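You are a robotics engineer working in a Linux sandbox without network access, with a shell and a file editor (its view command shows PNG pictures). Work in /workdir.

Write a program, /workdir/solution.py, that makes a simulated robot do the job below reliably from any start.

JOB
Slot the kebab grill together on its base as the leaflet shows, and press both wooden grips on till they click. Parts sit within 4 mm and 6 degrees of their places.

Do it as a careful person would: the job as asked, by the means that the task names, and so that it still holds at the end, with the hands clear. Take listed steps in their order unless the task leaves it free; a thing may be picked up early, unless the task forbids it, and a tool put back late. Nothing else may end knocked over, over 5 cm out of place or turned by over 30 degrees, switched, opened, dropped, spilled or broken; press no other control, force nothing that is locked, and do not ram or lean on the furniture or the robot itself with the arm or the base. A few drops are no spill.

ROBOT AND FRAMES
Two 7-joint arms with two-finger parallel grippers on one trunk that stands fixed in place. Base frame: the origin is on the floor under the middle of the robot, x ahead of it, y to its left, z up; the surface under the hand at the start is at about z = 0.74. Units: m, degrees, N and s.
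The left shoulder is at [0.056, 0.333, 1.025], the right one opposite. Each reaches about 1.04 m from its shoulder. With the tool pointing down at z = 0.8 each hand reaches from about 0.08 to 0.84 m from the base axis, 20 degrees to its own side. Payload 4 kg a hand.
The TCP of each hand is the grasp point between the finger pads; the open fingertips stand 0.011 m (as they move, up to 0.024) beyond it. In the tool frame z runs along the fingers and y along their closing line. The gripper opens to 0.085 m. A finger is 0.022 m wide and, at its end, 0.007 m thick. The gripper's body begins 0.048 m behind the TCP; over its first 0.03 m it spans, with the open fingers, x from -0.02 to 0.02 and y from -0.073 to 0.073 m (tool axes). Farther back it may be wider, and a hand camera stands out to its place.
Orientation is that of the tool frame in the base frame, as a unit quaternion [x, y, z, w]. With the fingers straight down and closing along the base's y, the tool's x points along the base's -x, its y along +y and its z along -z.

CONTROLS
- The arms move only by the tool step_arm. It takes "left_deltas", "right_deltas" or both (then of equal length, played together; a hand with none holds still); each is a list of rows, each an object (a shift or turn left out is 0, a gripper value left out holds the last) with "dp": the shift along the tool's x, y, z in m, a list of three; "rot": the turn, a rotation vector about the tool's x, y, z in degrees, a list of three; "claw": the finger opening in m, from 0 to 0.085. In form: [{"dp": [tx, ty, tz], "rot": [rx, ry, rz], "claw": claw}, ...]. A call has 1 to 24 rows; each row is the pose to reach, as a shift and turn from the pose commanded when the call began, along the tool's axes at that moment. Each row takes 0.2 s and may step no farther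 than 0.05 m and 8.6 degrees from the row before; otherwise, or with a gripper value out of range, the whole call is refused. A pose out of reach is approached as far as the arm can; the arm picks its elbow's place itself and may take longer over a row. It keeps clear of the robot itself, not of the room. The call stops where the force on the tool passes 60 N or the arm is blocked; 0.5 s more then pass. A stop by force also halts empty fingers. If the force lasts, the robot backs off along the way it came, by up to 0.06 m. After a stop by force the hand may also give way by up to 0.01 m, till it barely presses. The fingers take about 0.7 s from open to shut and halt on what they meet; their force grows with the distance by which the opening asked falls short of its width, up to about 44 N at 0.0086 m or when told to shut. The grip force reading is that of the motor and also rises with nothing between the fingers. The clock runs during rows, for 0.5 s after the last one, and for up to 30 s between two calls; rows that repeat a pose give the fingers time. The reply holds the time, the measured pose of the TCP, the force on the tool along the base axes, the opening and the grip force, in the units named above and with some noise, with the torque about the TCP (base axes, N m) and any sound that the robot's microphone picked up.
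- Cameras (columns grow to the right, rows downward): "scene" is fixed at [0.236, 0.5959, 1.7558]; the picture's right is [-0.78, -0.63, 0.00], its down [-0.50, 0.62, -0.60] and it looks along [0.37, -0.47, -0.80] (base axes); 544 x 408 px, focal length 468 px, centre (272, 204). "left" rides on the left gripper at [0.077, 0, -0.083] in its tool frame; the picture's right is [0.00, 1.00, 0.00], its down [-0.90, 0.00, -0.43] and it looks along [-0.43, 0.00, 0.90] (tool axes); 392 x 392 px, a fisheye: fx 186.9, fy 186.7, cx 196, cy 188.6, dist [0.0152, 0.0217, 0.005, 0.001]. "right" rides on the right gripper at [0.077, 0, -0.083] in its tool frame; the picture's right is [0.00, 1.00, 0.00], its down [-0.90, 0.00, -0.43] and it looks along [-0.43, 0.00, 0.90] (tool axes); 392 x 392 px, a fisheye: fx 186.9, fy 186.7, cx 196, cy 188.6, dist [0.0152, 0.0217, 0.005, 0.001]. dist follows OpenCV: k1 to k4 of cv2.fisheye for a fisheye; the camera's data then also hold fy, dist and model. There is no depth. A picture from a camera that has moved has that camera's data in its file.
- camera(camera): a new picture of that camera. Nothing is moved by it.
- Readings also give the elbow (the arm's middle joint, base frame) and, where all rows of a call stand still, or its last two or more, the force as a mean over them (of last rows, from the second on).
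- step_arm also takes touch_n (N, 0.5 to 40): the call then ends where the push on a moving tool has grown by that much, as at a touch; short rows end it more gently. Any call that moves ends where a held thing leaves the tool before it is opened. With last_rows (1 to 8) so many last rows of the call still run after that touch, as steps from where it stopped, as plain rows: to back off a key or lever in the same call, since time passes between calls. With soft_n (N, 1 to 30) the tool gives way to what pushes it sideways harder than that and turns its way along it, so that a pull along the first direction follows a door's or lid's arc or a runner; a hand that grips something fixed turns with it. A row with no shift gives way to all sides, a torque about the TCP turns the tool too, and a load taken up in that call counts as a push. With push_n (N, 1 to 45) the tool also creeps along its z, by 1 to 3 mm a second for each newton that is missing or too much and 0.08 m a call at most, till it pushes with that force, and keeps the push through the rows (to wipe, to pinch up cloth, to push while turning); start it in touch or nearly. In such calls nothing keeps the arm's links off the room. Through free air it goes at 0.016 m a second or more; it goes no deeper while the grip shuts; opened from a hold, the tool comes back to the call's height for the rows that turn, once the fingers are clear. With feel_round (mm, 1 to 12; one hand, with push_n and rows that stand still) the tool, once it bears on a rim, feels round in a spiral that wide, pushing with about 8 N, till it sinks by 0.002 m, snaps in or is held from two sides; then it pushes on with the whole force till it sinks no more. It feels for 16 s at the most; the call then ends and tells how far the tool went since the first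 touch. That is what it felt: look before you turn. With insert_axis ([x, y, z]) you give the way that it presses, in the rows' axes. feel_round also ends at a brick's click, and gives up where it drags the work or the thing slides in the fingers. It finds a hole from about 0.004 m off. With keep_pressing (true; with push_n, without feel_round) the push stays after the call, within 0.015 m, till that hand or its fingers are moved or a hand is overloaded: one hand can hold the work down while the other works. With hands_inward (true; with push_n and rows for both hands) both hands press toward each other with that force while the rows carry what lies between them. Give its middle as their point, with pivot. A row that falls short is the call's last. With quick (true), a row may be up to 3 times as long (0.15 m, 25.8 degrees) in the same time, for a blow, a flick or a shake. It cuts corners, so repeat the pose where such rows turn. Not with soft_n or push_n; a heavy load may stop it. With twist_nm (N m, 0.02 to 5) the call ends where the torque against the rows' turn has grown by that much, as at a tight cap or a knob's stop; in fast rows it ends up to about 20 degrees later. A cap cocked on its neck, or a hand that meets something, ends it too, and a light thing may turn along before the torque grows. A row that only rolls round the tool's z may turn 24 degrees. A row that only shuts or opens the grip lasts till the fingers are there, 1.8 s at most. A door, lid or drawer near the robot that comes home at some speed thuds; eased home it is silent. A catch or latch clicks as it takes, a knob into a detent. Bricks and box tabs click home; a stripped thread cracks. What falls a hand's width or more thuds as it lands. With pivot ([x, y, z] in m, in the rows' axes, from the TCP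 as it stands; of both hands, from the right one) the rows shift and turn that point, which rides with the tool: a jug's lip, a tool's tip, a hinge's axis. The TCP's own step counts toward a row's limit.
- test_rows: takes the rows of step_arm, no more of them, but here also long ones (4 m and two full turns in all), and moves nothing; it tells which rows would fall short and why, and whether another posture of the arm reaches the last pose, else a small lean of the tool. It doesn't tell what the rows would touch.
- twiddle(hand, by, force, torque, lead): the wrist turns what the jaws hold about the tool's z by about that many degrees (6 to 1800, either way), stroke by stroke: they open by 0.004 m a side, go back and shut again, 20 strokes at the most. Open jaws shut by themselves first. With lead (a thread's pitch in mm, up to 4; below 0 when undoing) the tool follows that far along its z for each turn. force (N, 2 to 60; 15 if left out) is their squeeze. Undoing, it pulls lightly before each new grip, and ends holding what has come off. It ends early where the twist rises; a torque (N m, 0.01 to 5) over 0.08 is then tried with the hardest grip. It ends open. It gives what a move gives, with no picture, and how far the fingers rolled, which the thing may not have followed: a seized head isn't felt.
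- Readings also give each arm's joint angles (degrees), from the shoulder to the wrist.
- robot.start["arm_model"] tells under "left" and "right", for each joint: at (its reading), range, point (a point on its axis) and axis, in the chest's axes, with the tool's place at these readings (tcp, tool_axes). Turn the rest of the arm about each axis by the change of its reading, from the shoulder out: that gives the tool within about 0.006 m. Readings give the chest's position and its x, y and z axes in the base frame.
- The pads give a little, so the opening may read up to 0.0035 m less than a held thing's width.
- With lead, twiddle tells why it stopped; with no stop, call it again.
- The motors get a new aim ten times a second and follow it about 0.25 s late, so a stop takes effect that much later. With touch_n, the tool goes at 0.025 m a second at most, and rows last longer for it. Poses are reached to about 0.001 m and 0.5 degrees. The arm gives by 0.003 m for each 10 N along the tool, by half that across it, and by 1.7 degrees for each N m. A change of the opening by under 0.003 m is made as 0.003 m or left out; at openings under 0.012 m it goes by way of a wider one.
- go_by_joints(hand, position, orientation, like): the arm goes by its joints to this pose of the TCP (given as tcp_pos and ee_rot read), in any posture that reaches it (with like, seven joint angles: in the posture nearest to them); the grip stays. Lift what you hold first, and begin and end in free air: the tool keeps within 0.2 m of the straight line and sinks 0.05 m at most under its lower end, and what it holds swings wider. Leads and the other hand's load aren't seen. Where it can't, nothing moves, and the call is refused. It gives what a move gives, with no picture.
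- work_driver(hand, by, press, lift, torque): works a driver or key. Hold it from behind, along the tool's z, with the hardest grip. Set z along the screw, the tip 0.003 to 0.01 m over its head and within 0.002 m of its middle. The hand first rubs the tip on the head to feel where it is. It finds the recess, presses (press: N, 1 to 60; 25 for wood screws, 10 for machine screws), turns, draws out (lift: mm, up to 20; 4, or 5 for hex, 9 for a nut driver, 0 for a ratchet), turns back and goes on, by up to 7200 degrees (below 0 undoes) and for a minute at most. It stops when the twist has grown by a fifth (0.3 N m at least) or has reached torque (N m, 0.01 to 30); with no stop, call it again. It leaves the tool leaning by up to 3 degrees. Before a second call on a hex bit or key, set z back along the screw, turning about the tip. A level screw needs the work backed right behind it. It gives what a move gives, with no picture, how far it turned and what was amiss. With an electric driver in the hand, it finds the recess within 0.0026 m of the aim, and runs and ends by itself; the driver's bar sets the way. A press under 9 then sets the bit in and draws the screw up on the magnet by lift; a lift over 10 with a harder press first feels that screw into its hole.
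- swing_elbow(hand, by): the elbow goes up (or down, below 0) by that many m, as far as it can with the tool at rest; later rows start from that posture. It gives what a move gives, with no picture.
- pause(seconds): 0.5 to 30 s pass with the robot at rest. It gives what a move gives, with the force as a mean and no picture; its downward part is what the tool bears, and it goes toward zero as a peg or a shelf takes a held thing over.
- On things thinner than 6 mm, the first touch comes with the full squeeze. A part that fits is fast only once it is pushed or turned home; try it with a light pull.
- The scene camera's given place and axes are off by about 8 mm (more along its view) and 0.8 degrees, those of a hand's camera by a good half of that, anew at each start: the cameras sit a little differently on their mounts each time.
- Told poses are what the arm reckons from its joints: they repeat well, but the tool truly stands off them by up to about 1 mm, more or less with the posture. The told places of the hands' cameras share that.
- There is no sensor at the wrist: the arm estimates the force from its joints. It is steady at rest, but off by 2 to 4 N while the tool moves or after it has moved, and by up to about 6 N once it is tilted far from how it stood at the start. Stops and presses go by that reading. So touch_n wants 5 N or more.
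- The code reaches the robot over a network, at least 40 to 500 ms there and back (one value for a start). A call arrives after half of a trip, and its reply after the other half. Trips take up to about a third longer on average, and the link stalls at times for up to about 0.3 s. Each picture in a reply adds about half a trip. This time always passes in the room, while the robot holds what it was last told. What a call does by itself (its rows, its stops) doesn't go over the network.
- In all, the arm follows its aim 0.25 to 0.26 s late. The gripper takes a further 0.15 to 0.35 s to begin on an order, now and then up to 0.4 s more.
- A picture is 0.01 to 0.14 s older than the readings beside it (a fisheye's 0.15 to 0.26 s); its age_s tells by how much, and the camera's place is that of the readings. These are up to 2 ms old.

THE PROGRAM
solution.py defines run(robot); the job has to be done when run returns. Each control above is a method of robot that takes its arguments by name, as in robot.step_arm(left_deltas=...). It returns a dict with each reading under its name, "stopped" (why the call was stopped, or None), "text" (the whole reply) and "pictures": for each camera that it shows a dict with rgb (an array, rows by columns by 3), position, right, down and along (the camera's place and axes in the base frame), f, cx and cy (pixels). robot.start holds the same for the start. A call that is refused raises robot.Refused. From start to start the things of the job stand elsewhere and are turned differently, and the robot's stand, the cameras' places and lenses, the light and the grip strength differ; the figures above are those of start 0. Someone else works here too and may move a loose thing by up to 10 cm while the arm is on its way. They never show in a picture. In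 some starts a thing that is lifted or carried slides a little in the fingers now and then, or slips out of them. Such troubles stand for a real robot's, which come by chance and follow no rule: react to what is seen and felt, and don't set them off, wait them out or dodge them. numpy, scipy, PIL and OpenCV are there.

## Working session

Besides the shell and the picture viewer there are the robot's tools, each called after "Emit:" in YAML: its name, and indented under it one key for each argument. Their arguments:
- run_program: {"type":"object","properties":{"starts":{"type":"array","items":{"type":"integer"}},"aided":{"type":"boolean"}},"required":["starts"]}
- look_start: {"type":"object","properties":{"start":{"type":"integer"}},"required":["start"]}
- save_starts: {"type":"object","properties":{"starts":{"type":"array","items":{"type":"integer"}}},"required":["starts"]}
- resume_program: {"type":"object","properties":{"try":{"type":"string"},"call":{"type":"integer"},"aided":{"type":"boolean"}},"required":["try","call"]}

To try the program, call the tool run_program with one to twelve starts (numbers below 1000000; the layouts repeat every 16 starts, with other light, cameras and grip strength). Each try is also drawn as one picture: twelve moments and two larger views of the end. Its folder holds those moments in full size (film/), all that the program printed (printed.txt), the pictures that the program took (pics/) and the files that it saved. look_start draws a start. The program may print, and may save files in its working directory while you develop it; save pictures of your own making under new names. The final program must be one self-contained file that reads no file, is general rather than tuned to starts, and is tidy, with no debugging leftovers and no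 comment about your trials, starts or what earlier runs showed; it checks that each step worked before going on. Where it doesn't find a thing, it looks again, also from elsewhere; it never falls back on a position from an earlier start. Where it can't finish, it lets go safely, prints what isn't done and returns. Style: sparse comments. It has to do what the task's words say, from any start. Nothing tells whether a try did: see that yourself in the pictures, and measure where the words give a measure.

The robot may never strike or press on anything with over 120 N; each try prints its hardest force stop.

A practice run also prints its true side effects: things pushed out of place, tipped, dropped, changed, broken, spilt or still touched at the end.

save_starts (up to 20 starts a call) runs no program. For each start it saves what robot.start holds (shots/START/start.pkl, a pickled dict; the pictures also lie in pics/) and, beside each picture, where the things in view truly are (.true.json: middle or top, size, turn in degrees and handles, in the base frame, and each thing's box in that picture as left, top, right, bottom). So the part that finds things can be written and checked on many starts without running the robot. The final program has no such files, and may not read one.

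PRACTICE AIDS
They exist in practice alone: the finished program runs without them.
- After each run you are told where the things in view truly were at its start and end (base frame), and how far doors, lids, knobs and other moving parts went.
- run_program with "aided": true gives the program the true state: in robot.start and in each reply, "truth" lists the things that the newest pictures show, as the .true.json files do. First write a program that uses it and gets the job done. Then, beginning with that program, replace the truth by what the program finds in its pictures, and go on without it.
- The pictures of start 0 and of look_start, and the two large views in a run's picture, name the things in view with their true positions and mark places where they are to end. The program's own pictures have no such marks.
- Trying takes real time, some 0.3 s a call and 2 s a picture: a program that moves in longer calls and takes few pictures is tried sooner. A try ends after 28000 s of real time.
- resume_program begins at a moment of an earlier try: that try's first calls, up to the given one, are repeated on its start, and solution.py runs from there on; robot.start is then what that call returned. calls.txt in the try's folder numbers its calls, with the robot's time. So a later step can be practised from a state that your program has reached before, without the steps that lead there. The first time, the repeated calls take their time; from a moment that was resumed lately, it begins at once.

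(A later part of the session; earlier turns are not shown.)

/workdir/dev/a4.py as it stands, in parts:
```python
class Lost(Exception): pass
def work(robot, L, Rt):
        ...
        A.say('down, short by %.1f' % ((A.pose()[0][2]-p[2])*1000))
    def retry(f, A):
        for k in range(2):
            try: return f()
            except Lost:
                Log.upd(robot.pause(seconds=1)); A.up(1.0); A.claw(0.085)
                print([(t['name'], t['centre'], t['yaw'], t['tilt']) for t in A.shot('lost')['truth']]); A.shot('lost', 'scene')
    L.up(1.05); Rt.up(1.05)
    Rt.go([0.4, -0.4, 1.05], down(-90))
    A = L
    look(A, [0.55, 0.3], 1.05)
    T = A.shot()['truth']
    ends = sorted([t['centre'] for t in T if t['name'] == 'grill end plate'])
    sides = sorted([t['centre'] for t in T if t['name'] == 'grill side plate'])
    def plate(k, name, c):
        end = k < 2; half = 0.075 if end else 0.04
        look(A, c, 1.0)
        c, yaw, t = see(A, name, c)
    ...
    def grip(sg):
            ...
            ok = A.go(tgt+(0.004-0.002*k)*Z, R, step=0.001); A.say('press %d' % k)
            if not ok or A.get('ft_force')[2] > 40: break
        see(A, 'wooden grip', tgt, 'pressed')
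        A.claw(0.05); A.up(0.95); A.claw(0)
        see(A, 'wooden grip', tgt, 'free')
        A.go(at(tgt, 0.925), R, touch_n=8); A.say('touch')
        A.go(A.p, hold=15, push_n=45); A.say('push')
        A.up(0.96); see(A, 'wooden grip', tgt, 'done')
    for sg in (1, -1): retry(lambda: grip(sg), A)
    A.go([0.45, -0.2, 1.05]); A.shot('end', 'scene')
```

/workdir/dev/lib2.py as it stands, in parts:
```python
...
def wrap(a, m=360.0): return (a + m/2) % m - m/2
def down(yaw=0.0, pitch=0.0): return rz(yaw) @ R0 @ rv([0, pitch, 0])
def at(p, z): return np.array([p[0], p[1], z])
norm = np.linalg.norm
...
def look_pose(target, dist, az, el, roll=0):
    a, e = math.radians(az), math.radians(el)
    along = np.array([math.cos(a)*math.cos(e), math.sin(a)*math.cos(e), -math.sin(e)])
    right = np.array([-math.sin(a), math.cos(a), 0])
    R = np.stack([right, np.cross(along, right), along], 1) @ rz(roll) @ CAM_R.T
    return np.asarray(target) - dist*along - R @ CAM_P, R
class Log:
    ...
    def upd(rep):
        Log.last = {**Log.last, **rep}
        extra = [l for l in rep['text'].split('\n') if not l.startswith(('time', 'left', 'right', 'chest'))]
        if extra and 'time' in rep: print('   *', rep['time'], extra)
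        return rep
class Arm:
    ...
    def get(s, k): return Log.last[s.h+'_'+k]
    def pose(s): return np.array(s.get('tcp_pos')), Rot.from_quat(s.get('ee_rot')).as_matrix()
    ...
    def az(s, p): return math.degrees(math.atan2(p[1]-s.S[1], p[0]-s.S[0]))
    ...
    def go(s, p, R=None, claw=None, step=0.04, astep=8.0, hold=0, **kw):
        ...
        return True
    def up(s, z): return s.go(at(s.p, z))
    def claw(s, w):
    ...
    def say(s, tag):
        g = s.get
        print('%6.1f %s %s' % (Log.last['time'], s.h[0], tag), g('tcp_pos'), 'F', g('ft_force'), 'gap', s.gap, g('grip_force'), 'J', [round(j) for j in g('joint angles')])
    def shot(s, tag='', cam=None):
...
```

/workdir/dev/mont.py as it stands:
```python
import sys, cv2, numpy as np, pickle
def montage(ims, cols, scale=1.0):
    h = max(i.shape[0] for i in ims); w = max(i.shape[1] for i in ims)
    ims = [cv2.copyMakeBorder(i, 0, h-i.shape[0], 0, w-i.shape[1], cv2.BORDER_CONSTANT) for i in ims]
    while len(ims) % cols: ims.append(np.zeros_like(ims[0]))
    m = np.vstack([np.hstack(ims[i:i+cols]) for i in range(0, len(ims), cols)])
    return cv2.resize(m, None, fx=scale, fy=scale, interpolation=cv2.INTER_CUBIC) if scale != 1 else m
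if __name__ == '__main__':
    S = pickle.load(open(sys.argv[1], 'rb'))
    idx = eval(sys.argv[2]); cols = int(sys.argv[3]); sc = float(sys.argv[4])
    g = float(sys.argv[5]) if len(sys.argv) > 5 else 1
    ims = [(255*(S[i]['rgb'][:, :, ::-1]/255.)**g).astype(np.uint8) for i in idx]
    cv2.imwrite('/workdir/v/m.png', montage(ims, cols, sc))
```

```bash
cd /workdir; grep -v press runs/010_start1/printed.txt | sed 's/ J \[.*//' | cut -c1-150 | head -90
```

```text
  truth  grill end plate [0.532, 0.39, 0.827] 0.0 0
  16.3 l claw 0.000 [0.5323, 0.3901, 0.8863] F [-0.8, -0.2, -0.7] gap 0.003 22.9
  truth  grill base [0.555, 0.038, 0.758] -90.0 0
  23.3 l ! SHORT [-2.1 79.7  8.5] [ -0.2301  -0.6902 -16.7949] [0.5529, 0.0602, 0.9585] F [0.5, -0.3, -4.4] gap 0.003 22.7
  24.2 l ! SHORT [ -1.1 136.8  31.8] [ -0.2299  -0.5748 -16.3249] [0.5539, 0.0598, 0.9578] F [-1.5, -0.8, -4.0] gap 0.003 23.1
  24.2 l over [0.5539, 0.0598, 0.9578] F [-1.5, -0.8, -4.0] gap 0.003 23.1
  truth over grill end plate [0.554, 0.059, 0.899] 74.0 1
  25.4 l ! SHORT [ -0.025 101.4    56.2  ] [ -0.6144  -0.3093 -11.7901] [0.5547, 0.0586, 0.9579] F [-0.8, 0.0, -3.1] gap 0.003 22.7
  25.4 l down, short by 71.9 [0.5547, 0.0586, 0.9579] F [-0.8, 0.0, -3.1] gap 0.003 22.7
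  26.9 l claw 0.025 [0.5548, 0.0586, 0.9579] F [-0.3, 0.1, 0.1] gap 0.0248 0.1
  27.8 l ! SHORT [ -0.7   1.2 -26.5] [ 0. -0. -0.] [0.554, 0.0598, 0.9735] F [0.5, -0.2, -0.8] gap 0.0248 0.0
  truth placed grill end plate [0.539, -0.01, 0.775] 58.0 77
  truth  grill end plate [0.596, 0.39, 0.827] 0.0 0
  36.2 l claw 0.000 [0.5959, 0.3904, 0.886] F [-0.5, -0.3, -0.1] gap 0.003 23.0
  truth  grill base [0.556, 0.038, 0.758] -90.0 0
  44.3 l over [0.5561, 0.1525, 0.926] F [0.1, -1.0, -3.3] gap 0.003 22.8
  truth over grill end plate [0.556, 0.152, 0.867] 90.0 0
  47.2 l down, short by 0.1 [0.5568, 0.1526, 0.8861] F [0.2, -0.7, 2.1] gap 0.003 23.0
  49.7 l claw 0.025 [0.5569, 0.1528, 0.8862] F [0.2, -0.7, 1.3] gap 0.0248 0.1
  truth placed grill end plate [0.556, 0.153, 0.827] 90.0 0
  truth  grill side plate [0.404, 0.39, 0.792] -90.0 0
  61.6 l claw 0.000 [0.4038, 0.3895, 0.816] F [-0.5, 0.1, 1.1] gap 0.003 22.7
  truth  grill base [0.556, 0.038, 0.758] -90.0 0
  68.8 l ! SHORT [-19.5  36.8   0.1] [ 0.081 -0.081  0.081] [0.569, 0.0748, 0.9901] F [-0.4, -0.2, -5.0] gap 0.003 22.5
  69.8 l ! SHORT [-49.8  37.   43.5] [-0.081  -0.2431  0.1621] [0.5712, 0.075, 0.9895] F [-1.6, -0.5, -4.2] gap 0.003 23.0
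  69.8 l over [0.5712, 0.075, 0.9895] F [-1.6, -0.5, -4.2] gap 0.003 23.0
  truth over grill side plate [0.571, 0.075, 0.965] -90.0 1
  71.4 l ! SHORT [-35.34  28.9  100.4 ] [-0.2272 -0.0324  0.6158] [0.5757, 0.0743, 0.9807] F [-1.5, 0.4, -3.2] gap 0.003 23.3
  71.4 l down, short by 124.7 [0.5757, 0.0743, 0.9807] F [-1.5, 0.4, -3.2] gap 0.003 23.3
  72.9 l claw 0.025 [0.5757, 0.0743, 0.9809] F [-1.0, 0.4, 0.7] gap 0.0248 0.0
  truth placed grill side plate [0.549, 0.094, 0.775] -11.0 94
  truth  grill side plate [0.468, 0.39, 0.792] -90.0 0
  82.5 l claw 0.000 [0.4683, 0.3896, 0.8155] F [-0.5, -0.2, 1.4] gap 0.003 22.9
  truth  grill base [0.556, 0.038, 0.758] -90.0 0
  89.4 l ! SHORT [-2.2 14.9 -0.7] [ 0.081 -0.081  0.   ] [0.5213, 0.0529, 0.9893] F [-0.3, 1.1, -3.7] gap 0.003 23.1
  91.7 l over [0.4914, 0.0396, 0.9464] F [-0.7, 0.5, -3.7] gap 0.003 22.6
  truth over grill side plate [0.491, 0.04, 0.923] -90.0 0
   * 96.4 ["stopped in row 18 (left hand): the force on the tool changed by as much as was asked; the commanded pose now lies on the row's line, as fa
  96.4 l down, short by 22.5 [0.4916, 0.0334, 0.8785] F [0.9, 2.8, -3.7] gap 0.003 22.7
  98.5 l claw 0.025 [0.4922, 0.0336, 0.8788] F [-2.1, -0.8, 0.0] gap 0.0248 0.1
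 102.3 l ! SHORT [  0.5   1.7 -50.7] [-0.4069 -0.2405  0.4861] [0.4921, 0.0351, 0.9493] F [0.4, -0.5, -0.1] gap 0.0248 0.1
  truth placed grill side plate [0.492, 0.035, 0.825] -90.0 3
  truth  charcoal plate [0.397, -0.285, 0.761] -105.0 0
  truth  charcoal plate [0.397, -0.285, 0.761] -105.0 0
 114.6 r at [0.3968, -0.2849, 0.7765] F [1.7, 0.6, 0.0] gap 0.04 0.1
 116.1 r claw 0.000 [0.3967, -0.2848, 0.7765] F [1.7, 0.1, 0.1] gap 0.003 23.1
  truth  grill base [0.556, 0.038, 0.758] -90.0 0
 124.6 r over [0.5556, 0.0385, 0.9595] F [1.2, 2.2, -5.9] gap 0.003 22.0
  truth over charcoal plate [0.555, 0.039, 0.944] -90.0 0
 131.8 r down, short by -2.4 [0.5553, 0.0382, 0.8256] F [1.7, 0.6, -2.3] gap 0.003 22.5
 133.1 r claw 0.014 [0.5558, 0.0381, 0.8254] F [2.0, 0.2, 0.9] gap 0.0141 0.1
  truth placed charcoal plate [0.555, 0.038, 0.809] -90.0 4
  truth  wire grid [0.606, -0.283, 0.759] -100.0 0
  truth  wire grid [0.606, -0.283, 0.759] -100.0 0
 146.0 r at [0.6058, -0.2829, 0.7614] F [1.9, 0.7, -0.6] gap 0.0722 0.1
 148.2 r claw 0.048 [0.606, -0.2829, 0.7627] F [2.1, 1.5, 1.4] gap 0.0559 26.6
  truth  grill base [0.556, 0.038, 0.758] -90.0 0
 156.4 r over [0.5569, 0.0379, 0.9597] F [1.4, -0.3, -2.3] gap 0.0559 26.6
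  truth over wire grid [0.557, 0.038, 0.957] -90.0 0
 160.4 r down, short by -1.6 [0.5567, 0.0386, 0.8887] F [0.8, 2.4, -0.7] gap 0.0559 26.2
 161.7 r claw 0.072 [0.5564, 0.038, 0.8879] F [1.9, 0.1, -1.1] gap 0.0725 0.1
  truth placed wire grid [0.609, 0.027, 0.82] -96.0 28
  truth  wooden grip [0.403, 0.025, 0.751] -98.0 90
 176.9 r claw 0.000 [0.4021, 0.0259, 0.7664] F [-3.0, 2.7, 0.0] gap 0.0263 26.8
 188.4 r claw 0.085 [0.62, -0.2994, 0.7663] F [1.6, 0.7, -0.3] gap 0.0851 0.0
  truth  wooden grip [0.62, -0.299, 0.751] 0.0 90
 199.5 r claw 0.060 [0.6231, -0.2994, 0.7573] F [1.9, 2.4, 1.2] gap 0.0759 26.6
 206.7 r stood [0.6162, -0.2993, 0.7616] F [0.9, 1.0, 1.3] gap 0.0759 26.6
 208.2 r claw 0.085 [0.6161, -0.2994, 0.7616] F [0.7, 1.0, 1.1] gap 0.0851 0.1
  truth  wooden grip [0.614, -0.299, 0.753] -180.0 0
  truth  wooden grip [0.614, -0.299, 0.753] -180.0 0
 221.3 r claw 0.000 [0.6137, -0.2991, 0.7676] F [1.8, 1.2, -0.6] gap 0.0218 26.6
  truth  grill base [0.556, 0.038, 0.758] -90.0 0
  truth tongue grill end plate [0.537, -0.014, 0.775] 90.0 87
  truth over wooden grip [0.557, -0.077, 0.921] -90.0 0
 229.7 r MARK over [0.5565, -0.0771, 0.9348] F [1.2, 1.2, -1.4] gap 0.0218 26.6
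 248.3 r claw 0.050 [0.5564, -0.0765, 0.9094] F [1.0, 1.5, -0.4] gap 0.05 0.1
 251.7 r claw 0.000 [0.556, -0.0772, 0.9508] F [2.2, 1.5, -0.1] gap 0.0 21.6
  truth free wooden grip [0.567, -0.159, 0.753] -112.0 0
 253.8 r touch [0.5563, -0.0768, 0.9252] F [1.7, 1.6, 0.4] gap 0.0 21.5
 257.7 r push [0.556, -0.0767, 0.8464] F [2.3, 2.1, -0.1] gap 0.0 22.1
  truth done wooden grip [0.567, -0.159, 0.753] -112.0 0
  truth  wooden grip [0.567, -0.159, 0.753] -112.0 0
 273.4 r claw 0.000 [0.5668, -0.1592, 0.7656] F [3.1, 1.5, 0.4] gap 0.0218 26.9
 284.6 r claw 0.085 [0.6199, -0.3004, 0.7671] F [1.3, 1.4, -0.3] gap 0.0851 0.0
  truth  wooden grip [0.62, -0.3, 0.753] 0.0 0
 294.8 r claw 0.060 [0.6225, -0.3001, 0.7589] F [1.8, 1.5, -1.8] gap 0.0759 26.7
 301.1 r stood [0.6157, -0.2999, 0.7613] F [1.5, 1.6, 0.2] gap 0.0759 26.8
 302.7 r claw 0.085 [0.6157, -0.2999, 0.7617] F [1.5, 1.6, 0.5] gap 0.0851 0.1
  truth  wooden grip [0.614, -0.3, 0.751] 178.0 90
```

View /workdir/runs/010_start1/film.png

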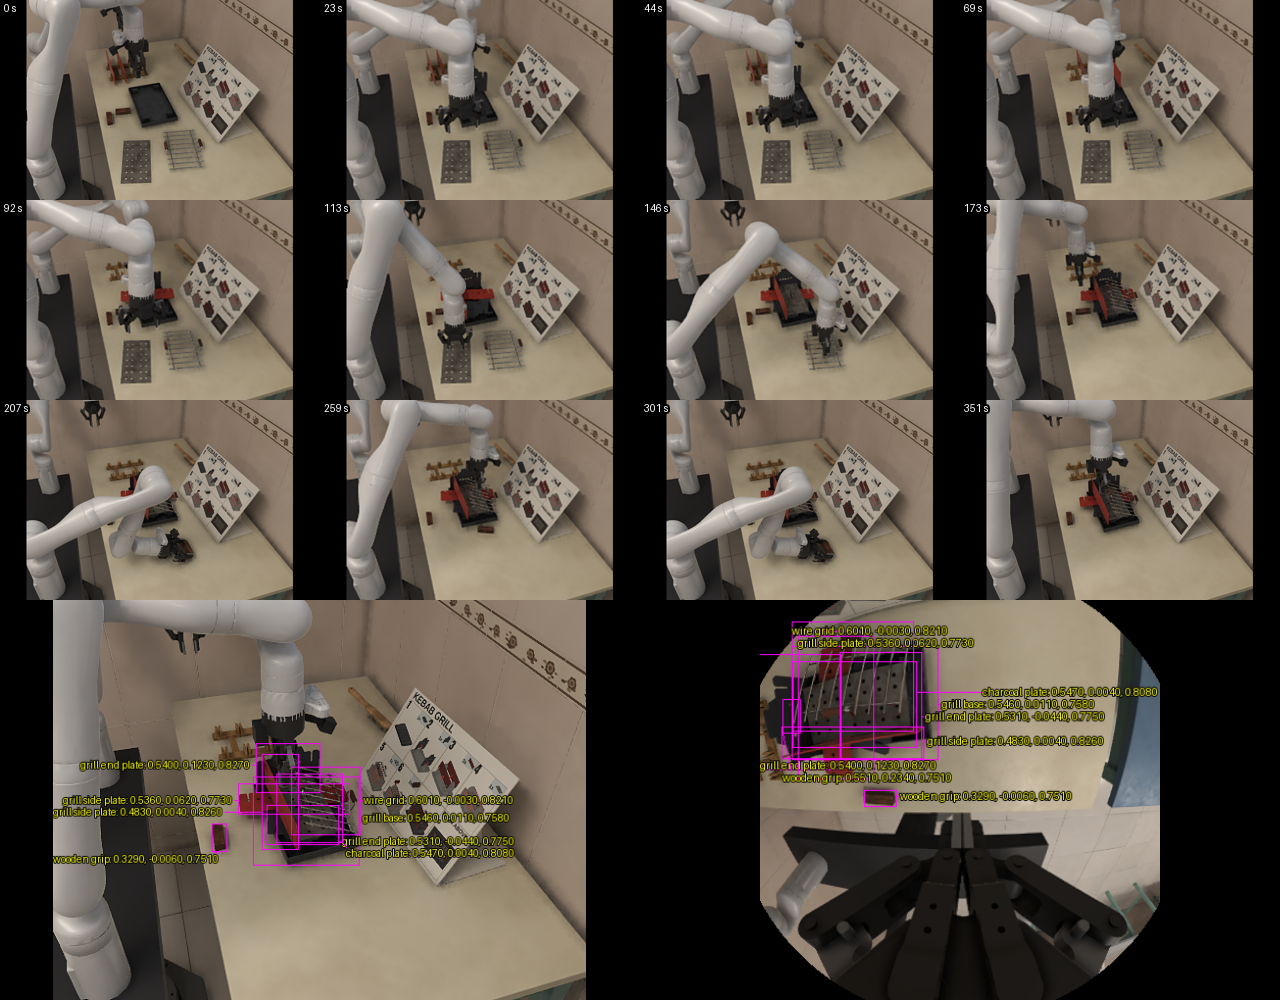

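```bash
cd /workdir; grep -n "SHORT\|l over\|l claw 0.000" runs/010_start1/printed.txt | sed 's/ F \[.*J/ J/' | cut -c1-190 | head -20; head -30 runs/010_start1/calls.txt | cut -c1-200; python3 - <<'E'
import pickle
S=pickle.load(open('runs/010_start1/shots.pkl','rb'))
for d in S[:4]:
    s=d['state']; print(d['tag'],s['left_joint angles'],s['left_elbow'],s['right_tcp_pos'],s['right_joint angles'],s['right_elbow'])
E
```

```text
2:  16.3 l claw 0.000 [0.5323, 0.3901, 0.8863] J [134, -48, 115, 96, 47, 68, 59]
4:  23.3 l ! SHORT [-2.1 79.7  8.5] [ -0.2301  -0.6902 -16.7949] [0.5529, 0.0602, 0.9585] J [175, -63, 92, 71, 64, 97, -50]
5:  24.2 l ! SHORT [ -1.1 136.8  31.8] [ -0.2299  -0.5748 -16.3249] [0.5539, 0.0598, 0.9578] J [175, -64, 90, 70, 66, 98, -51]
6:  24.2 l over [0.5539, 0.0598, 0.9578] J [175, -64, 90, 70, 66, 98, -51]
8:  25.4 l ! SHORT [ -0.025 101.4    56.2  ] [ -0.6144  -0.3093 -11.7901] [0.5547, 0.0586, 0.9579] J [175, -64, 90, 70, 65, 98, -51]
11:  27.8 l ! SHORT [ -0.7   1.2 -26.5] [ 0. -0. -0.] [0.554, 0.0598, 0.9735] J [175, -62, 91, 69, 63, 98, -50]
14:  36.2 l claw 0.000 [0.5959, 0.3904, 0.886] J [137, -73, 86, 82, 74, 96, 49]
16:  44.3 l over [0.5561, 0.1525, 0.926] J [163, -54, 106, 81, 52, 82, -57]
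22:  61.6 l claw 0.000 [0.4038, 0.3895, 0.816] J [120, -76, 84, 125, 75, 87, 25]
24:  68.8 l ! SHORT [-19.5  36.8   0.1] [ 0.081 -0.081  0.081] [0.569, 0.0748, 0.9901] J [176, -60, 94, 64, 61, 100, 29]
25:  69.8 l ! SHORT [-49.8  37.   43.5] [-0.081  -0.2431  0.1621] [0.5712, 0.075, 0.9895] J [176, -59, 95, 64, 60, 99, 30]
26:  69.8 l over [0.5712, 0.075, 0.9895] J [176, -59, 95, 64, 60, 99, 30]
28:  71.4 l ! SHORT [-35.34  28.9  100.4 ] [-0.2272 -0.0324  0.6158] [0.5757, 0.0743, 0.9807] J [176, -61, 94, 64, 62, 99, 29]
33:  82.5 l claw 0.000 [0.4683, 0.3896, 0.8155] J [125, -75, 88, 113, 75, 86, 33]
35:  89.4 l ! SHORT [-2.2 14.9 -0.7] [ 0.081 -0.081  0.   ] [0.5213, 0.0529, 0.9893] J [176, -59, 91, 72, 60, 99, 20]
36:  91.7 l over [0.4914, 0.0396, 0.9464] J [175, -62, 90, 81, 62, 93, 12]
41: 102.3 l ! SHORT [  0.5   1.7 -50.7] [-0.4069 -0.2405  0.4861] [0.4921, 0.0351, 0.9493] J [176, -62, 89, 81, 63, 94, 11]
117: 334.7 r ! SHORT [ 1.   0.4 12. ] [ 0.2292 -0.2292  0.2292] [0.557, 0.1534, 0.929] J [47, 64, 16, 20, -14, 96, -41]
125: 346.8 r ! SHORT [  0.5  -1.8 -39.6] [-1.0297  1.6052  0.0015] [0.5546, 0.1549, 0.9204] J [47, 65, 16, 21, -14, 95, -41]
1 1.3 s step_arm
2 2.2 s step_arm
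3 5.4 s step_arm
4 8.9 s step_arm
5 9.1 s camera
6 10.9 s step_arm
7 11.1 s camera
8 13.2 s step_arm
9 14.8 s step_arm
10 16.3 s step_arm
11 17.8 s step_arm
12 19.1 s step_arm
13 19.3 s camera
14 23.3 s step_arm
15 24.2 s step_arm
16 24.4 s camera
17 25.4 s step_arm
18 26.9 s step_arm
19 27.8 s step_arm
20 28.1 s camera
21 31.3 s step_arm
22 31.5 s camera
23 33.1 s step_arm
24 34.6 s step_arm
25 36.2 s step_arm
26 37.9 s step_arm
27 39.2 s step_arm
28 39.4 s camera
29 42.6 s step_arm
30 44.3 s step_arm
 [145.5, -39.2, 109.5, 74.5, 36.4, 90.2, 59.3] [0.283, 0.4662, 1.355] [0.3998, -0.3997, 1.0503] [-9.4, 6.0, 2.8, 99.4, -0.3, 74.7, 102.5] [0.1021, -0.342, 1.4431]
grill end plate [131.7, -40.7, 108.4, 84.6, 38.5, 82.3, 66.1] [0.2502, 0.5229, 1.3479] [0.3995, -0.3997, 1.0502] [-9.4, 6.0, 2.7, 99.4, -0.3, 74.7, 102.5] [0.1029, -0.342, 1.443]
grill base [131.9, -40.9, 109.5, 85.6, 38.5, 80.9, 66.1] [0.2509, 0.522, 1.347] [0.3995, -0.3997, 1.0503] [-9.4, 6.0, 2.7, 99.4, -0.3, 74.7, 102.5] [0.103, -0.3422, 1.443]
over [175.3, -63.8, 90.3, 70.3, 65.5, 97.8, -51.1] [0.434, 0.3491, 1.216] [0.3996, -0.3997, 1.0502] [-9.4, 6.0, 2.8, 99.4, -0.3, 74.7, 102.5] [0.103, -0.3422, 1.443]
```

```bash
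cd /workdir; python3 - <<'E'
import pickle,numpy as np
for k in list(range(16))+[16,17,18]:
    d=pickle.load(open(f'shots/{k}/start.pkl','rb'))
    print(k,*[(np.round(d[h+'_tcp_pos'],2).tolist(),[round(j) for j in d[h+'_joint angles']]) for h in('left','right')], np.round(d['pictures']['scene']['position'],2))
E
```

```text
0 ([0.29, 0.59, 0.98], [-55, 10, -7, 108, 2, 62, -133]) ([0.52, -0.14, 1.0], [1, 32, -35, 77, 18, 77, 144]) [0.24 0.6  1.76]
1 ([0.47, 0.27, 1.07], [137, -45, 81, 87, 45, 98, 128]) ([0.45, -0.08, 1.06], [18, 23, -22, 77, 8, 82, 141]) [ 0.25 -1.01  1.67]
2 ([0.51, 0.18, 1.02], [-6, 29, -39, 80, 18, 77, 146]) ([0.49, -0.24, 1.03], [-27, 30, -62, 86, 26, 80, 144]) [ 0.35 -0.85  1.47]
3 ([0.51, 0.17, 0.98], [-10, 35, -50, 83, 27, 75, 139]) ([0.51, -0.19, 1.04], [-12, 30, -49, 78, 23, 81, 144]) [ 0.13 -0.7   2.02]
4 ([0.5, 0.21, 0.99], [-12, 28, -41, 87, 18, 72, 148]) ([0.43, -0.16, 1.09], [-7, 18, -45, 81, 13, 86, 142]) [-0.5  -0.97  1.96]
5 ([0.47, 0.28, 1.03], [-36, 29, -68, 90, 27, 79, 146]) ([0.45, -0.09, 1.05], [17, 23, -22, 80, 8, 79, 141]) [ 0.13 -0.69  1.5 ]
6 ([0.45, 0.3, 1.07], [-43, 26, -72, 87, 25, 85, 150]) ([0.46, -0.06, 1.02], [21, 26, -21, 80, 9, 76, 138]) [ 0.47 -0.38  1.68]
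7 ([0.51, 0.19, 1.01], [-13, 32, -51, 81, 25, 78, 141]) ([0.41, -0.21, 1.08], [-29, 18, -65, 90, 16, 82, 144]) [ 0.1  -0.79  1.52]
8 ([0.47, 0.27, 1.04], [-31, 26, -59, 88, 22, 79, 150]) ([0.37, -0.05, 1.03], [33, 17, -11, 90, 3, 74, 135]) [ 0.41 -0.64  1.6 ]
9 ([0.41, 0.35, 1.09], [114, -36, 76, 93, 35, 96, 142]) ([0.37, -0.04, 1.05], [35, 16, -9, 86, 3, 78, 135]) [0.2  0.44 2.18]
10 ([0.47, 0.28, 1.05], [-37, 27, -66, 88, 25, 81, 149]) ([0.45, -0.09, 1.08], [16, 22, -22, 74, 8, 85, 142]) [ 0.25 -0.78  1.38]
11 ([0.5, 0.21, 0.99], [-26, 41, -73, 87, 40, 81, 130]) ([0.45, -0.1, 1.03], [8, 24, -33, 83, 13, 77, 138]) [0.27 0.37 2.14]
12 ([0.51, 0.2, 1.02], [-8, 27, -39, 81, 17, 78, 148]) ([0.51, -0.19, 0.99], [-12, 33, -48, 85, 25, 74, 141]) [ 0.3  -1.15  1.54]
13 ([0.29, 0.59, 1.0], [-50, 9, -1, 106, 0, 65, -131]) ([0.5, -0.2, 1.03], [-15, 29, -50, 81, 22, 80, 145]) [-0.02 -0.98  2.22]
14 ([0.54, 0.31, 1.01], [-36, 44, -75, 80, 43, 87, 143]) ([0.45, -0.07, 1.02], [17, 25, -25, 80, 11, 77, 138]) [ 0.14 -0.63  1.41]
15 ([0.49, 0.31, 1.06], [-39, 33, -72, 83, 31, 86, 148]) ([0.44, -0.13, 1.09], [4, 19, -34, 79, 11, 85, 143]) [0.36 0.12 1.81]
16 ([0.5, 0.21, 1.0], [-12, 29, -43, 86, 20, 74, 147]) ([0.44, -0.15, 1.08], [-3, 19, -40, 82, 12, 83, 142]) [ 0.42 -0.61  1.59]
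17 ([0.46, 0.29, 1.05], [-40, 27, -69, 89, 25, 82, 149]) ([0.45, -0.1, 1.08], [13, 21, -26, 77, 9, 84, 142]) [ 0.14 -1.04  1.58]
18 ([0.49, 0.24, 1.03], [-17, 25, -45, 85, 18, 77, 151]) ([0.48, -0.26, 1.01], [-26, 27, -54, 91, 22, 74, 149]) [ 0.11 -1.4   1.92]
```

```bash
cd /workdir; python3 - <<'E'
s=open('dev/lib2.py').read()
s=s.replace("    def up(s, z):",'''    def jump(s, p, yaw):
        w = np.asarray(p)+0.3095*Z-s.S; d = min(norm(w), 0.734); az = s.az(p)
        j4 = math.degrees(math.acos((d*d-0.4208**2-0.3143**2)/(2*0.4208*0.3143)))
        j2 = math.degrees(math.acos(w[2]/norm(w))-math.acos((d*d+0.4208**2-0.3143**2)/(2*0.4208*d)))
        like = [-s.side*az, j2, 0, j4, 0, 180-j2-j4, wrap(180+s.side*(az-yaw))]
        try:
            Log.upd(s.r.go_by_joints(hand=s.h, position=list(map(float, p)), orientation=Rot.from_matrix(down(yaw)).as_quat().tolist(), like=list(map(float, like))))
        except s.r.Refused as e: print('refused', e)
        s.p, s.R = s.pose(); s.say('jump %s' % np.round(like))
    def up(s, z):''')
open('dev/lib2.py','w').write(s)
s=open('dev/a4.py').read()
s=s.replace("    Rt.go([0.4, -0.4, 1.05], down(-90))\n","    Rt.jump([0.4, -0.4, 1.1], -90); L.jump([0.45, 0.33, 1.1], 90)\n")
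s=s.replace("for sg in (1, -1): retry(lambda: grip(sg), A)","for sg in (1, -1): retry(lambda: grip(sg), A)")
open('dev/a4.py','w').write(s)
E
cat dev/lib2.py dev/a4.py > solution.py
```

```text
(no output)
```

Emit:
run_program:
  starts: [1]
  aided: true

```text
start 1: the program ran to its end; ended at 370 s after 220 calls; force stops 0; side effects: none; picture: runs/011_start1/film.png
truly, at the start (base frame, m): grill base middle [0.555, 0.038, 0.758], turned -90.0 degrees; grill end plate middle [0.532, 0.39, 0.827], turned 0.0 degrees; grill end plate middle [0.596, 0.39, 0.827], turned 0.0 degrees; grill side plate middle [0.404, 0.39, 0.792], turned -90.0 degrees; grill side plate middle [0.468, 0.39, 0.792], turned -90.0 degrees; charcoal plate middle [0.397, -0.285, 0.761], turned -105.0 degrees; wire grid middle [0.606, -0.283, 0.759], turned -100.0 degrees; wooden grip middle [0.403, 0.025, 0.751], turned -98.0 degrees; wooden grip middle [0.329, -0.006, 0.751], turned -4.0 degrees
truly, at the end (base frame, m): grill base middle [0.556, 0.038, 0.758], turned -90.0 degrees; grill end plate middle [0.557, -0.079, 0.827], turned -90.0 degrees; grill end plate middle [0.557, 0.151, 0.827], turned -90.0 degrees; grill side plate middle [0.621, 0.037, 0.832], turned 90.0 degrees; grill side plate middle [0.493, 0.037, 0.832], turned 90.0 degrees; charcoal plate middle [0.556, 0.037, 0.795], turned -90.0 degrees; wire grid middle [0.553, 0.035, 0.888], turned -90.0 degrees; wooden grip middle [0.557, -0.08, 0.9], turned -90.0 degrees; wooden grip middle [0.557, 0.15, 0.9], turned -90.0 degrees
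0.758] -90.0 0
  truth tongue grill end plate [0.557, 0.153, 0.827] -90.0 0
  truth over wooden grip [0.556, 0.152, 0.921] -90.0 0
 337.7 r MARK over [0.5559, 0.1521, 0.9341] F [1.3, 1.4, -2.2] gap 0.0218 26.7 J [46, 65, 14, 17, -13, 98, -42]
 339.5 r press 1 [0.5561, 0.1534, 0.9309] F [1.1, 1.5, -1.7] gap 0.0218 27.5 J [46, 64, 14, 20, -13, 97, -42]
 340.8 r press 2 [0.5564, 0.1528, 0.9291] F [1.3, 0.8, -2.4] gap 0.0218 26.4 J [46, 64, 14, 20, -13, 96, -42]
 342.1 r press 3 [0.5564, 0.153, 0.9267] F [1.3, 0.6, -1.6] gap 0.0218 26.6 J [46, 64, 14, 21, -13, 96, -41]
 343.4 r press 4 [0.5565, 0.1533, 0.9242] F [1.4, 1.0, -0.8] gap 0.0218 26.8 J [46, 64, 14, 21, -13, 95, -41]
 344.8 r press 5 [0.5566, 0.153, 0.9225] F [2.6, 2.3, -0.7] gap 0.0218 26.8 J [46, 64, 14, 22, -13, 95, -41]
 346.1 r press 6 [0.5564, 0.1529, 0.921] F [2.8, 2.5, -0.4] gap 0.0218 26.7 J [46, 64, 14, 22, -13, 94, -41]
 347.4 r press 7 [0.5563, 0.1531, 0.9189] F [1.3, 1.7, 0.3] gap 0.0218 26.1 J [46, 64, 14, 22, -13, 94, -41]
 348.7 r press 8 [0.5566, 0.1531, 0.9169] F [0.9, 1.7, -0.4] gap 0.0218 26.8 J [47, 64, 14, 23, -13, 94, -41]
 350.0 r press 9 [0.5566, 0.1532, 0.9149] F [0.8, 1.9, -0.1] gap 0.0218 26.4 J [47, 64, 14, 23, -13, 93, -41]
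 351.3 r press 10 [0.5566, 0.1533, 0.9148] F [0.7, 1.7, 2.2] gap 0.0218 27.0 J [47, 64, 14, 23, -13, 93, -41]
 352.6 r press 11 [0.5568, 0.1536, 0.9147] F [0.4, 1.6, 4.3] gap 0.0218 27.0 J [47, 64, 14, 24, -13, 93, -41]
 354.0 r press 12 [0.5564, 0.1532, 0.9146] F [1.4, 0.6, 7.0] gap 0.0218 26.2 J [47, 63, 14, 25, -12, 92, -41]
  truth pressed wooden grip [0.556, 0.153, 0.901] -90.0 1
 356.2 r claw 0.050 [0.5562, 0.1528, 0.9147] F [1.1, 0.8, -0.6] gap 0.05 0.0 J [47, 63, 14, 25, -12, 92, -41]
 359.0 r claw 0.000 [0.5566, 0.153, 0.95] F [1.8, 2.2, -1.8] gap 0.0 15.3 J [45, 67, 14, 10, -13, 103, -43]
  truth free wooden grip [0.556, 0.153, 0.902] -90.0 0
   * 361.1 ['heard: snap', "stopped in row 1 (right hand): the force on the tool changed by as much as was asked; the commanded pose now lies on the row's line, as far along as the tool got"]
 361.1 r touch [0.5563, 0.1533, 0.9374] F [1.1, 1.3, -0.9] gap 0.0 15.7 J [46, 65, 14, 16, -13, 99, -42]
 365.0 r push [0.5559, 0.1564, 0.9374] F [-4.6, -2.0, 45.4] gap 0.0 16.3 J [46, 63, 13, 22, -12, 94, -41]
 365.9 r ! SHORT [  0.3  -1.9 -22.5] [-0.6875  0.4583  0.0007] [0.5562, 0.1545, 0.9375] F [-0.8, 0.4, 20.0] gap 0.0 16.9 J [46, 64, 13, 20, -12, 96, -42]
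  truth done wooden grip [0.557, 0.154, 0.9] -90.0 1
```

```bash
cd /workdir; grep -v "claw 0.0[1-9]\|truth  " runs/011_start1/printed.txt | sed 's/ J \[.*//' | cut -c1-130 | head -75
```

```text
   5.1 r jump [-11.   5.   0.  92.   0.  84. 101.] [0.3999, -0.4006, 1.1003] F [1.8, 1.0, -0.3] gap 0.0851 0.1
  12.0 l jump [ 0. 11.  0. 85.  0. 85. 90.] [0.4502, 0.33, 1.1003] F [-0.7, -1.1, 1.4] gap 0.0851 0.1
  25.9 l claw 0.000 [0.5319, 0.3904, 0.8861] F [-0.7, -0.3, 1.1] gap 0.003 23.7
  34.6 l over [0.5552, -0.077, 0.9247] F [-0.7, 0.1, -4.1] gap 0.003 22.9
  truth over grill end plate [0.555, -0.078, 0.866] -90.0 0
  37.4 l down, short by 0.1 [0.5556, -0.0771, 0.8861] F [-0.9, 0.1, 5.6] gap 0.003 23.0
  truth placed grill end plate [0.555, -0.074, 0.827] -90.0 2
  50.2 l claw 0.000 [0.5959, 0.39, 0.8859] F [0.1, 1.2, 1.0] gap 0.003 23.0
  58.4 l over [0.5553, 0.1529, 0.9254] F [-1.5, -1.7, -3.9] gap 0.003 22.4
  truth over grill end plate [0.555, 0.152, 0.866] -90.0 0
  61.2 l down, short by -0.1 [0.5558, 0.1528, 0.8859] F [-0.9, -1.4, 2.4] gap 0.003 22.3
  truth placed grill end plate [0.556, 0.155, 0.827] -90.0 2
  75.5 l claw 0.000 [0.4045, 0.3901, 0.8162] F [-1.3, -0.7, 2.5] gap 0.003 23.2
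  86.3 l over [0.6211, 0.0391, 0.9466] F [0.5, -0.6, -3.9] gap 0.003 23.0
  truth over grill side plate [0.621, 0.038, 0.923] 90.0 0
  91.1 l down, short by 0.1 [0.6205, 0.0385, 0.8561] F [-2.3, 0.4, 1.9] gap 0.003 22.4
  truth placed grill side plate [0.62, 0.038, 0.832] 90.0 0
 107.0 l claw 0.000 [0.4685, 0.3901, 0.8161] F [0.6, -1.5, 1.3] gap 0.003 22.6
 117.7 l over [0.4902, 0.0382, 0.946] F [-0.7, 0.2, -2.6] gap 0.003 22.3
  truth over grill side plate [0.489, 0.038, 0.922] 90.0 0
   * 122.3 ["stopped in row 18 (left hand): the force on the tool changed by as much as was asked; the commanded pose now lies on 
 122.3 l down, short by 25.0 [0.4916, 0.0359, 0.881] F [-1.1, 0.9, -2.4] gap 0.003 22.3
  truth placed grill side plate [0.491, 0.035, 0.858] 90.0 3
 138.0 r at [0.3965, -0.2846, 0.7757] F [0.5, 0.7, 0.1] gap 0.04 0.0
 139.5 r claw 0.000 [0.3966, -0.2846, 0.7758] F [0.7, 0.5, 0.1] gap 0.003 22.9
 148.0 r over [0.5551, 0.038, 0.9597] F [0.7, 1.1, -6.7] gap 0.003 22.6
  truth over charcoal plate [0.555, 0.038, 0.945] -90.0 0
 155.3 r down, short by -3.4 [0.5554, 0.038, 0.8246] F [1.1, -0.2, -6.4] gap 0.003 23.2
  truth placed charcoal plate [0.556, 0.038, 0.795] -90.0 12
 169.4 r at [0.606, -0.2829, 0.7619] F [2.0, 0.8, -0.7] gap 0.0722 0.1
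 180.1 r over [0.5555, 0.0382, 0.9594] F [2.0, 1.5, -1.6] gap 0.0559 26.3
  truth over wire grid [0.555, 0.038, 0.957] -90.0 0
   * 183.9 ["stopped in row 14 (right hand): the force on the tool changed by as much as was asked; the commanded pose now lies on
 183.9 r down, short by 14.3 [0.5557, 0.0378, 0.9046] F [2.2, 0.4, -1.9] gap 0.0559 27.3
  truth placed wire grid [0.555, 0.038, 0.887] -90.0 0
   ! off by [-0.4  1.3  1.8] [-0.3239  0.162  -0.081 ]
   ! off by [-4.   2.4  2.9] [-0.1679 -2.4015 -0.0324]
 199.9 r claw 0.000 [0.3991, 0.0273, 0.7688] F [-7.4, 2.1, 6.5] gap 0.0263 26.9
   ! off by [ 0.5 -0.3 -3.7] [-0.2292  0.9167  0.1146]
   ! off by [-0.1 -0.7 -2.9] [0.2292 0.3438 0.1146]
   ! off by [-1.  -0.6 -2.2] [0.2292 0.3438 0.1146]
 226.2 r stood [0.6168, -0.2965, 0.7613] F [2.3, 1.3, 0.7] gap 0.0759 26.8
 239.5 r claw 0.000 [0.6117, -0.2967, 0.7664] F [3.1, 0.5, -0.8] gap 0.0218 27.0
  truth tongue grill end plate [0.557, -0.077, 0.827] -90.0 0
  truth over wooden grip [0.556, -0.077, 0.921] -90.0 0
 247.1 r MARK over [0.5565, -0.0767, 0.9348] F [1.7, 1.3, -0.9] gap 0.0218 26.4
 248.9 r press 1 [0.5561, -0.0777, 0.9307] F [1.3, 1.6, -1.0] gap 0.0218 26.6
 250.3 r press 2 [0.5559, -0.0775, 0.9288] F [1.0, 1.6, -0.1] gap 0.0218 27.2
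 251.6 r press 3 [0.5563, -0.0774, 0.9266] F [1.4, 1.0, -0.2] gap 0.0218 26.7
 252.9 r press 4 [0.5564, -0.0776, 0.9243] F [1.0, 1.5, -0.9] gap 0.0218 27.0
 254.2 r press 5 [0.5567, -0.0774, 0.9234] F [1.9, 1.9, -0.3] gap 0.0218 26.5
 255.5 r press 6 [0.557, -0.0772, 0.9208] F [2.7, 1.1, -1.3] gap 0.0218 26.9
 256.8 r press 7 [0.5569, -0.0769, 0.9187] F [2.6, 0.7, -1.2] gap 0.0218 27.1
 258.1 r press 8 [0.557, -0.0769, 0.9171] F [2.6, 1.6, -0.5] gap 0.0218 27.1
 259.5 r press 9 [0.5566, -0.0769, 0.9151] F [5.2, 1.3, -0.7] gap 0.0218 26.9
 260.8 r press 10 [0.5567, -0.0771, 0.9147] F [3.7, 2.0, 3.2] gap 0.0218 26.6
 262.1 r press 11 [0.5568, -0.0769, 0.9146] F [2.8, 1.5, 5.7] gap 0.0218 27.0
 263.4 r press 12 [0.5572, -0.0764, 0.9146] F [2.0, 1.1, 8.6] gap 0.0218 26.7
  truth pressed wooden grip [0.557, -0.076, 0.901] -90.0 0
 269.3 r claw 0.000 [0.5564, -0.0774, 0.95] F [2.4, 1.6, -0.4] gap 0.0 21.9
  truth free wooden grip [0.557, -0.076, 0.902] -90.0 0
   * 271.4 ["stopped in row 1 (right hand): the force on the tool changed by as much as was asked; the commanded pose now lies on 
 271.4 r touch [0.5567, -0.0775, 0.9386] F [2.3, 1.0, 0.5] gap 0.0 21.7
   * 275.3 ['heard: snap']
 275.3 r push [0.5567, -0.0754, 0.9375] F [-8.7, -2.9, 44.6] gap 0.0 17.2
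 276.2 r ! SHORT [  0.1  -0.6 -22.6] [-0.5728  0.1137 -0.1161] [0.5568, -0.076, 0.9374] F [-1.4, 0.1, 11.6] gap 0.0 17.1
  truth done wooden grip [0.557, -0.075, 0.9] -90.0 1
   ! off by [ 0.7 -0.1 -7.7] [-0.081   0.4052 -0.1621]
   ! off by [-0.2 -0.  -4.5] [-0.081   0.4052 -0.1621]
   ! off by [-0.3 -0.7 -3.6] [-0.2458 -0.0725  0.1898]
 288.4 r claw 0.000 [0.3284, -0.0064, 0.7639] F [0.0, 1.3, 1.6] gap 0.0263 26.5
   ! off by [-1.2 -1.5 -3.3] [-0.081   0.2431  0.    ]
 315.7 r stood [0.6143, -0.2999, 0.7618] F [0.2, 2.1, -0.2] gap 0.0759 26.8
 329.0 r claw 0.000 [0.6107, -0.3003, 0.7667] F [1.2, 1.4, 0.1] gap 0.0218 27.2
  truth tongue grill end plate [0.557, 0.153, 0.827] -90.0 0
```

View /workdir/runs/011_start1/film.png

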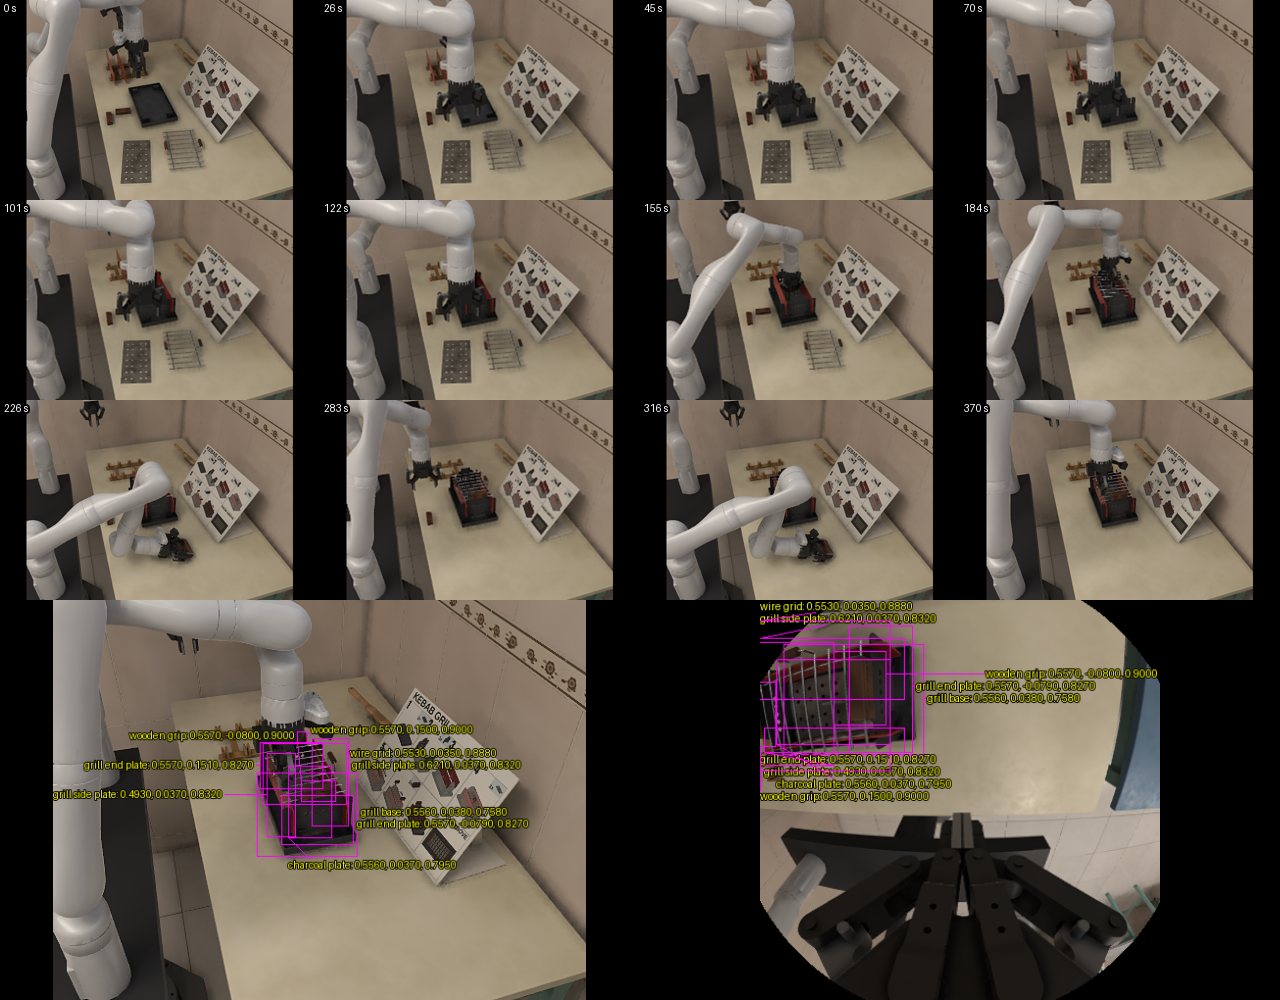

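```bash
cd /workdir; awk '$2>113 && $2<123' runs/011_start1/calls.txt | cut -c1-100; cat > dev/x1.py <<'E'
def work(robot, L, Rt):
    def tr(d): 
        for t in d['truth']:
            if 'plate' in t['name'] and t['centre'][1] > -0.15: print('     ', t['name'], t['centre'], t['yaw'], t['tilt'], t['foot_top_z'])
    p, R = look_pose([0.52, 0.0, 0.86], 0.22, 50, 35)
    Rt.go(at(p, 1.05), R); Rt.go(p, R, hold=3); Rt.say('obs')
    tr(Rt.shot()); L.shot()
    p0 = L.p.copy(); L.say('start')
    for z in np.arange(0.904, 0.868, -0.003):
        L.go(at(p0, z), step=0.005, hold=2); L.say('z %.3f T %s' % (z, L.get('ft_torque')))
        d = Rt.shot(); L.shot()
        print('     ', [(t['centre'], t['yaw'], t['tilt'], t['foot_top_z']) for t in d['truth'] if t['name'] == 'grill side plate' and t['centre'][0] < 0.55])
    tr(d)
E
cat dev/lib2.py dev/x1.py > solution.py
```

```text
62 116.2 s step_arm
63 117.7 s step_arm
64 117.9 s camera
65 122.3 s step_arm
```

Emit:
resume_program:
  try: "runs/011_start1"
  call: 63
  aided: true

```text
start 1: the program ran to its end; ended at 156 s after 44 calls; force stops 0; side effects: mangal side1 is still touched; picture: runs/012_start1/film.png
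truly, at the start (base frame, m): grill base middle [0.555, 0.038, 0.758], turned -90.0 degrees; grill end plate middle [0.532, 0.39, 0.827], turned 0.0 degrees; grill end plate middle [0.596, 0.39, 0.827], turned 0.0 degrees; grill side plate middle [0.404, 0.39, 0.792], turned -90.0 degrees; grill side plate middle [0.468, 0.39, 0.792], turned -90.0 degrees; charcoal plate middle [0.397, -0.285, 0.761], turned -105.0 degrees; wire grid middle [0.606, -0.283, 0.759], turned -100.0 degrees; wooden grip middle [0.403, 0.025, 0.751], turned -98.0 degrees; wooden grip middle [0.329, -0.006, 0.751], turned -4.0 degrees
truly, at the end (base frame, m): grill base middle [0.555, 0.038, 0.758], turned -90.0 degrees; grill end plate middle [0.555, -0.079, 0.827], turned -90.0 degrees; grill end plate middle [0.555, 0.151, 0.827], turned -90.0 degrees; grill side plate middle [0.619, 0.036, 0.832], turned 90.0 degrees; grill side plate middle [0.49, 0.034, 0.857], turned 90.0 degrees; charcoal plate middle [0.397, -0.285, 0.761], turned -105.0 degrees; wire grid middle [0.606, -0.283, 0.759], turned -100.0 degrees; wooden grip middle [0.403, 0.025, 0.751], turned -98.0 degrees; wooden grip middle [0.329, -0.006, 0.751], turned -4.0 degrees; leaflet middle [0.849, -0.081, 0.873], turned -85.0 degrees
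0.489, 0.038, 0.874], 90.0, 0, [0.834, 0.914])]
 136.9 l z 0.895 T [0.18, -0.06, 0.01] [0.4902, 0.0385, 0.8948] F [-0.2, -0.2, -2.8] gap 0.003 22.7 J [28, 37, -10, 84, 7, 60, 50]
      [([0.489, 0.038, 0.871], 90.0, 0, [0.831, 0.911])]
 138.9 l z 0.892 T [0.2, -0.13, -0.07] [0.4902, 0.0383, 0.8924] F [-0.2, -0.7, -4.7] gap 0.003 23.0 J [28, 37, -10, 84, 7, 59, 50]
      [([0.49, 0.038, 0.868], 90.0, 0, [0.828, 0.908])]
 140.8 l z 0.889 T [0.23, -0.32, -0.01] [0.4901, 0.0384, 0.8894] F [-1.2, -1.3, -4.0] gap 0.003 23.0 J [28, 37, -10, 84, 7, 59, 50]
      [([0.489, 0.038, 0.865], 90.0, 0, [0.825, 0.905])]
   ! off by [ 1.  -0.4  1.9] [ 0.0002 -0.1621  0.    ]
 142.8 l z 0.886 T [0.4, -0.21, -0.11] [0.4909, 0.0377, 0.8879] F [1.3, -1.7, 0.9] gap 0.003 22.7 J [28, 37, -10, 84, 7, 59, 50]
      [([0.49, 0.037, 0.864], 90.0, 0, [0.823, 0.904])]
 144.7 l z 0.883 T [0.32, -0.33, -0.05] [0.4908, 0.0376, 0.884] F [2.6, -2.4, 0.0] gap 0.003 22.7 J [28, 38, -10, 85, 8, 58, 50]
      [([0.49, 0.037, 0.86], 90.0, 2, [0.815, 0.904])]
   ! off by [ 1.1 -2.1  2.5] [-0.024  -0.217  -0.0568]
 146.7 l z 0.880 T [0.18, 0.03, 0.02] [0.491, 0.036, 0.8825] F [3.0, -1.9, 3.0] gap 0.003 22.7 J [28, 38, -10, 85, 8, 58, 50]
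      [([0.49, 0.036, 0.858], 90.0, 3, [0.812, 0.905])]
   ! off by [ 1.  -2.2  5.2] [-0.1788 -0.3144  0.041 ]
 148.7 l z 0.877 T [0.13, -0.08, 0.03] [0.4909, 0.0359, 0.8822] F [2.6, -2.4, 7.5] gap 0.003 22.7 J [28, 38, -10, 85, 8, 57, 50]
      [([0.49, 0.035, 0.858], 90.0, 3, [0.811, 0.905])]
   ! off by [ 0.8 -2.3  7.7] [-0.2873 -0.2203  0.0284]
 150.6 l z 0.874 T [0.05, 0.06, 0.03] [0.4907, 0.0358, 0.8817] F [1.2, -0.9, 14.9] gap 0.003 22.7 J [28, 38, -10, 85, 7, 57, 50]
      [([0.49, 0.035, 0.858], 90.0, 3, [0.81, 0.905])]
   ! off by [ 0.8 -2.5 10. ] [-0.6062 -0.2357  0.0188]
 152.8 l z 0.871 T [0.01, 0.16, 0.04] [0.4907, 0.0356, 0.881] F [0.9, -2.2, 21.5] gap 0.003 22.2 J [28, 38, -10, 86, 7, 57, 50]
      [([0.49, 0.035, 0.857], 90.0, 3, [0.81, 0.905])]
   ! off by [ 0.9 -2.9 11.4] [-0.262  -0.3269  0.0141]
 154.9 l z 0.868 T [0.18, -0.03, 0.06] [0.4908, 0.0352, 0.8794] F [-0.6, -2.2, 29.6] gap 0.003 22.8 J [28, 38, -10, 86, 7, 56, 50]
      [([0.49, 0.034, 0.857], 90.0, 3, [0.809, 0.905])]
      grill end plate [0.555, -0.079, 0.827] -90.0 2 [0.752, 0.902]
      grill end plate [0.555, 0.151, 0.827] -90.0 2 [0.752, 0.903]
      grill side plate [0.619, 0.036, 0.832] 90.0 0 [0.792, 0.873]
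      grill side plate [0.49, 0.034, 0.857] 90.0 3 [0.809, 0.905]
```

```bash
cd /workdir; python3 dev/mont.py runs/012_start1/shots.pkl "[0,1,12,13,24,25]" 2 1.8 0.7
```

```text
(no output)
```

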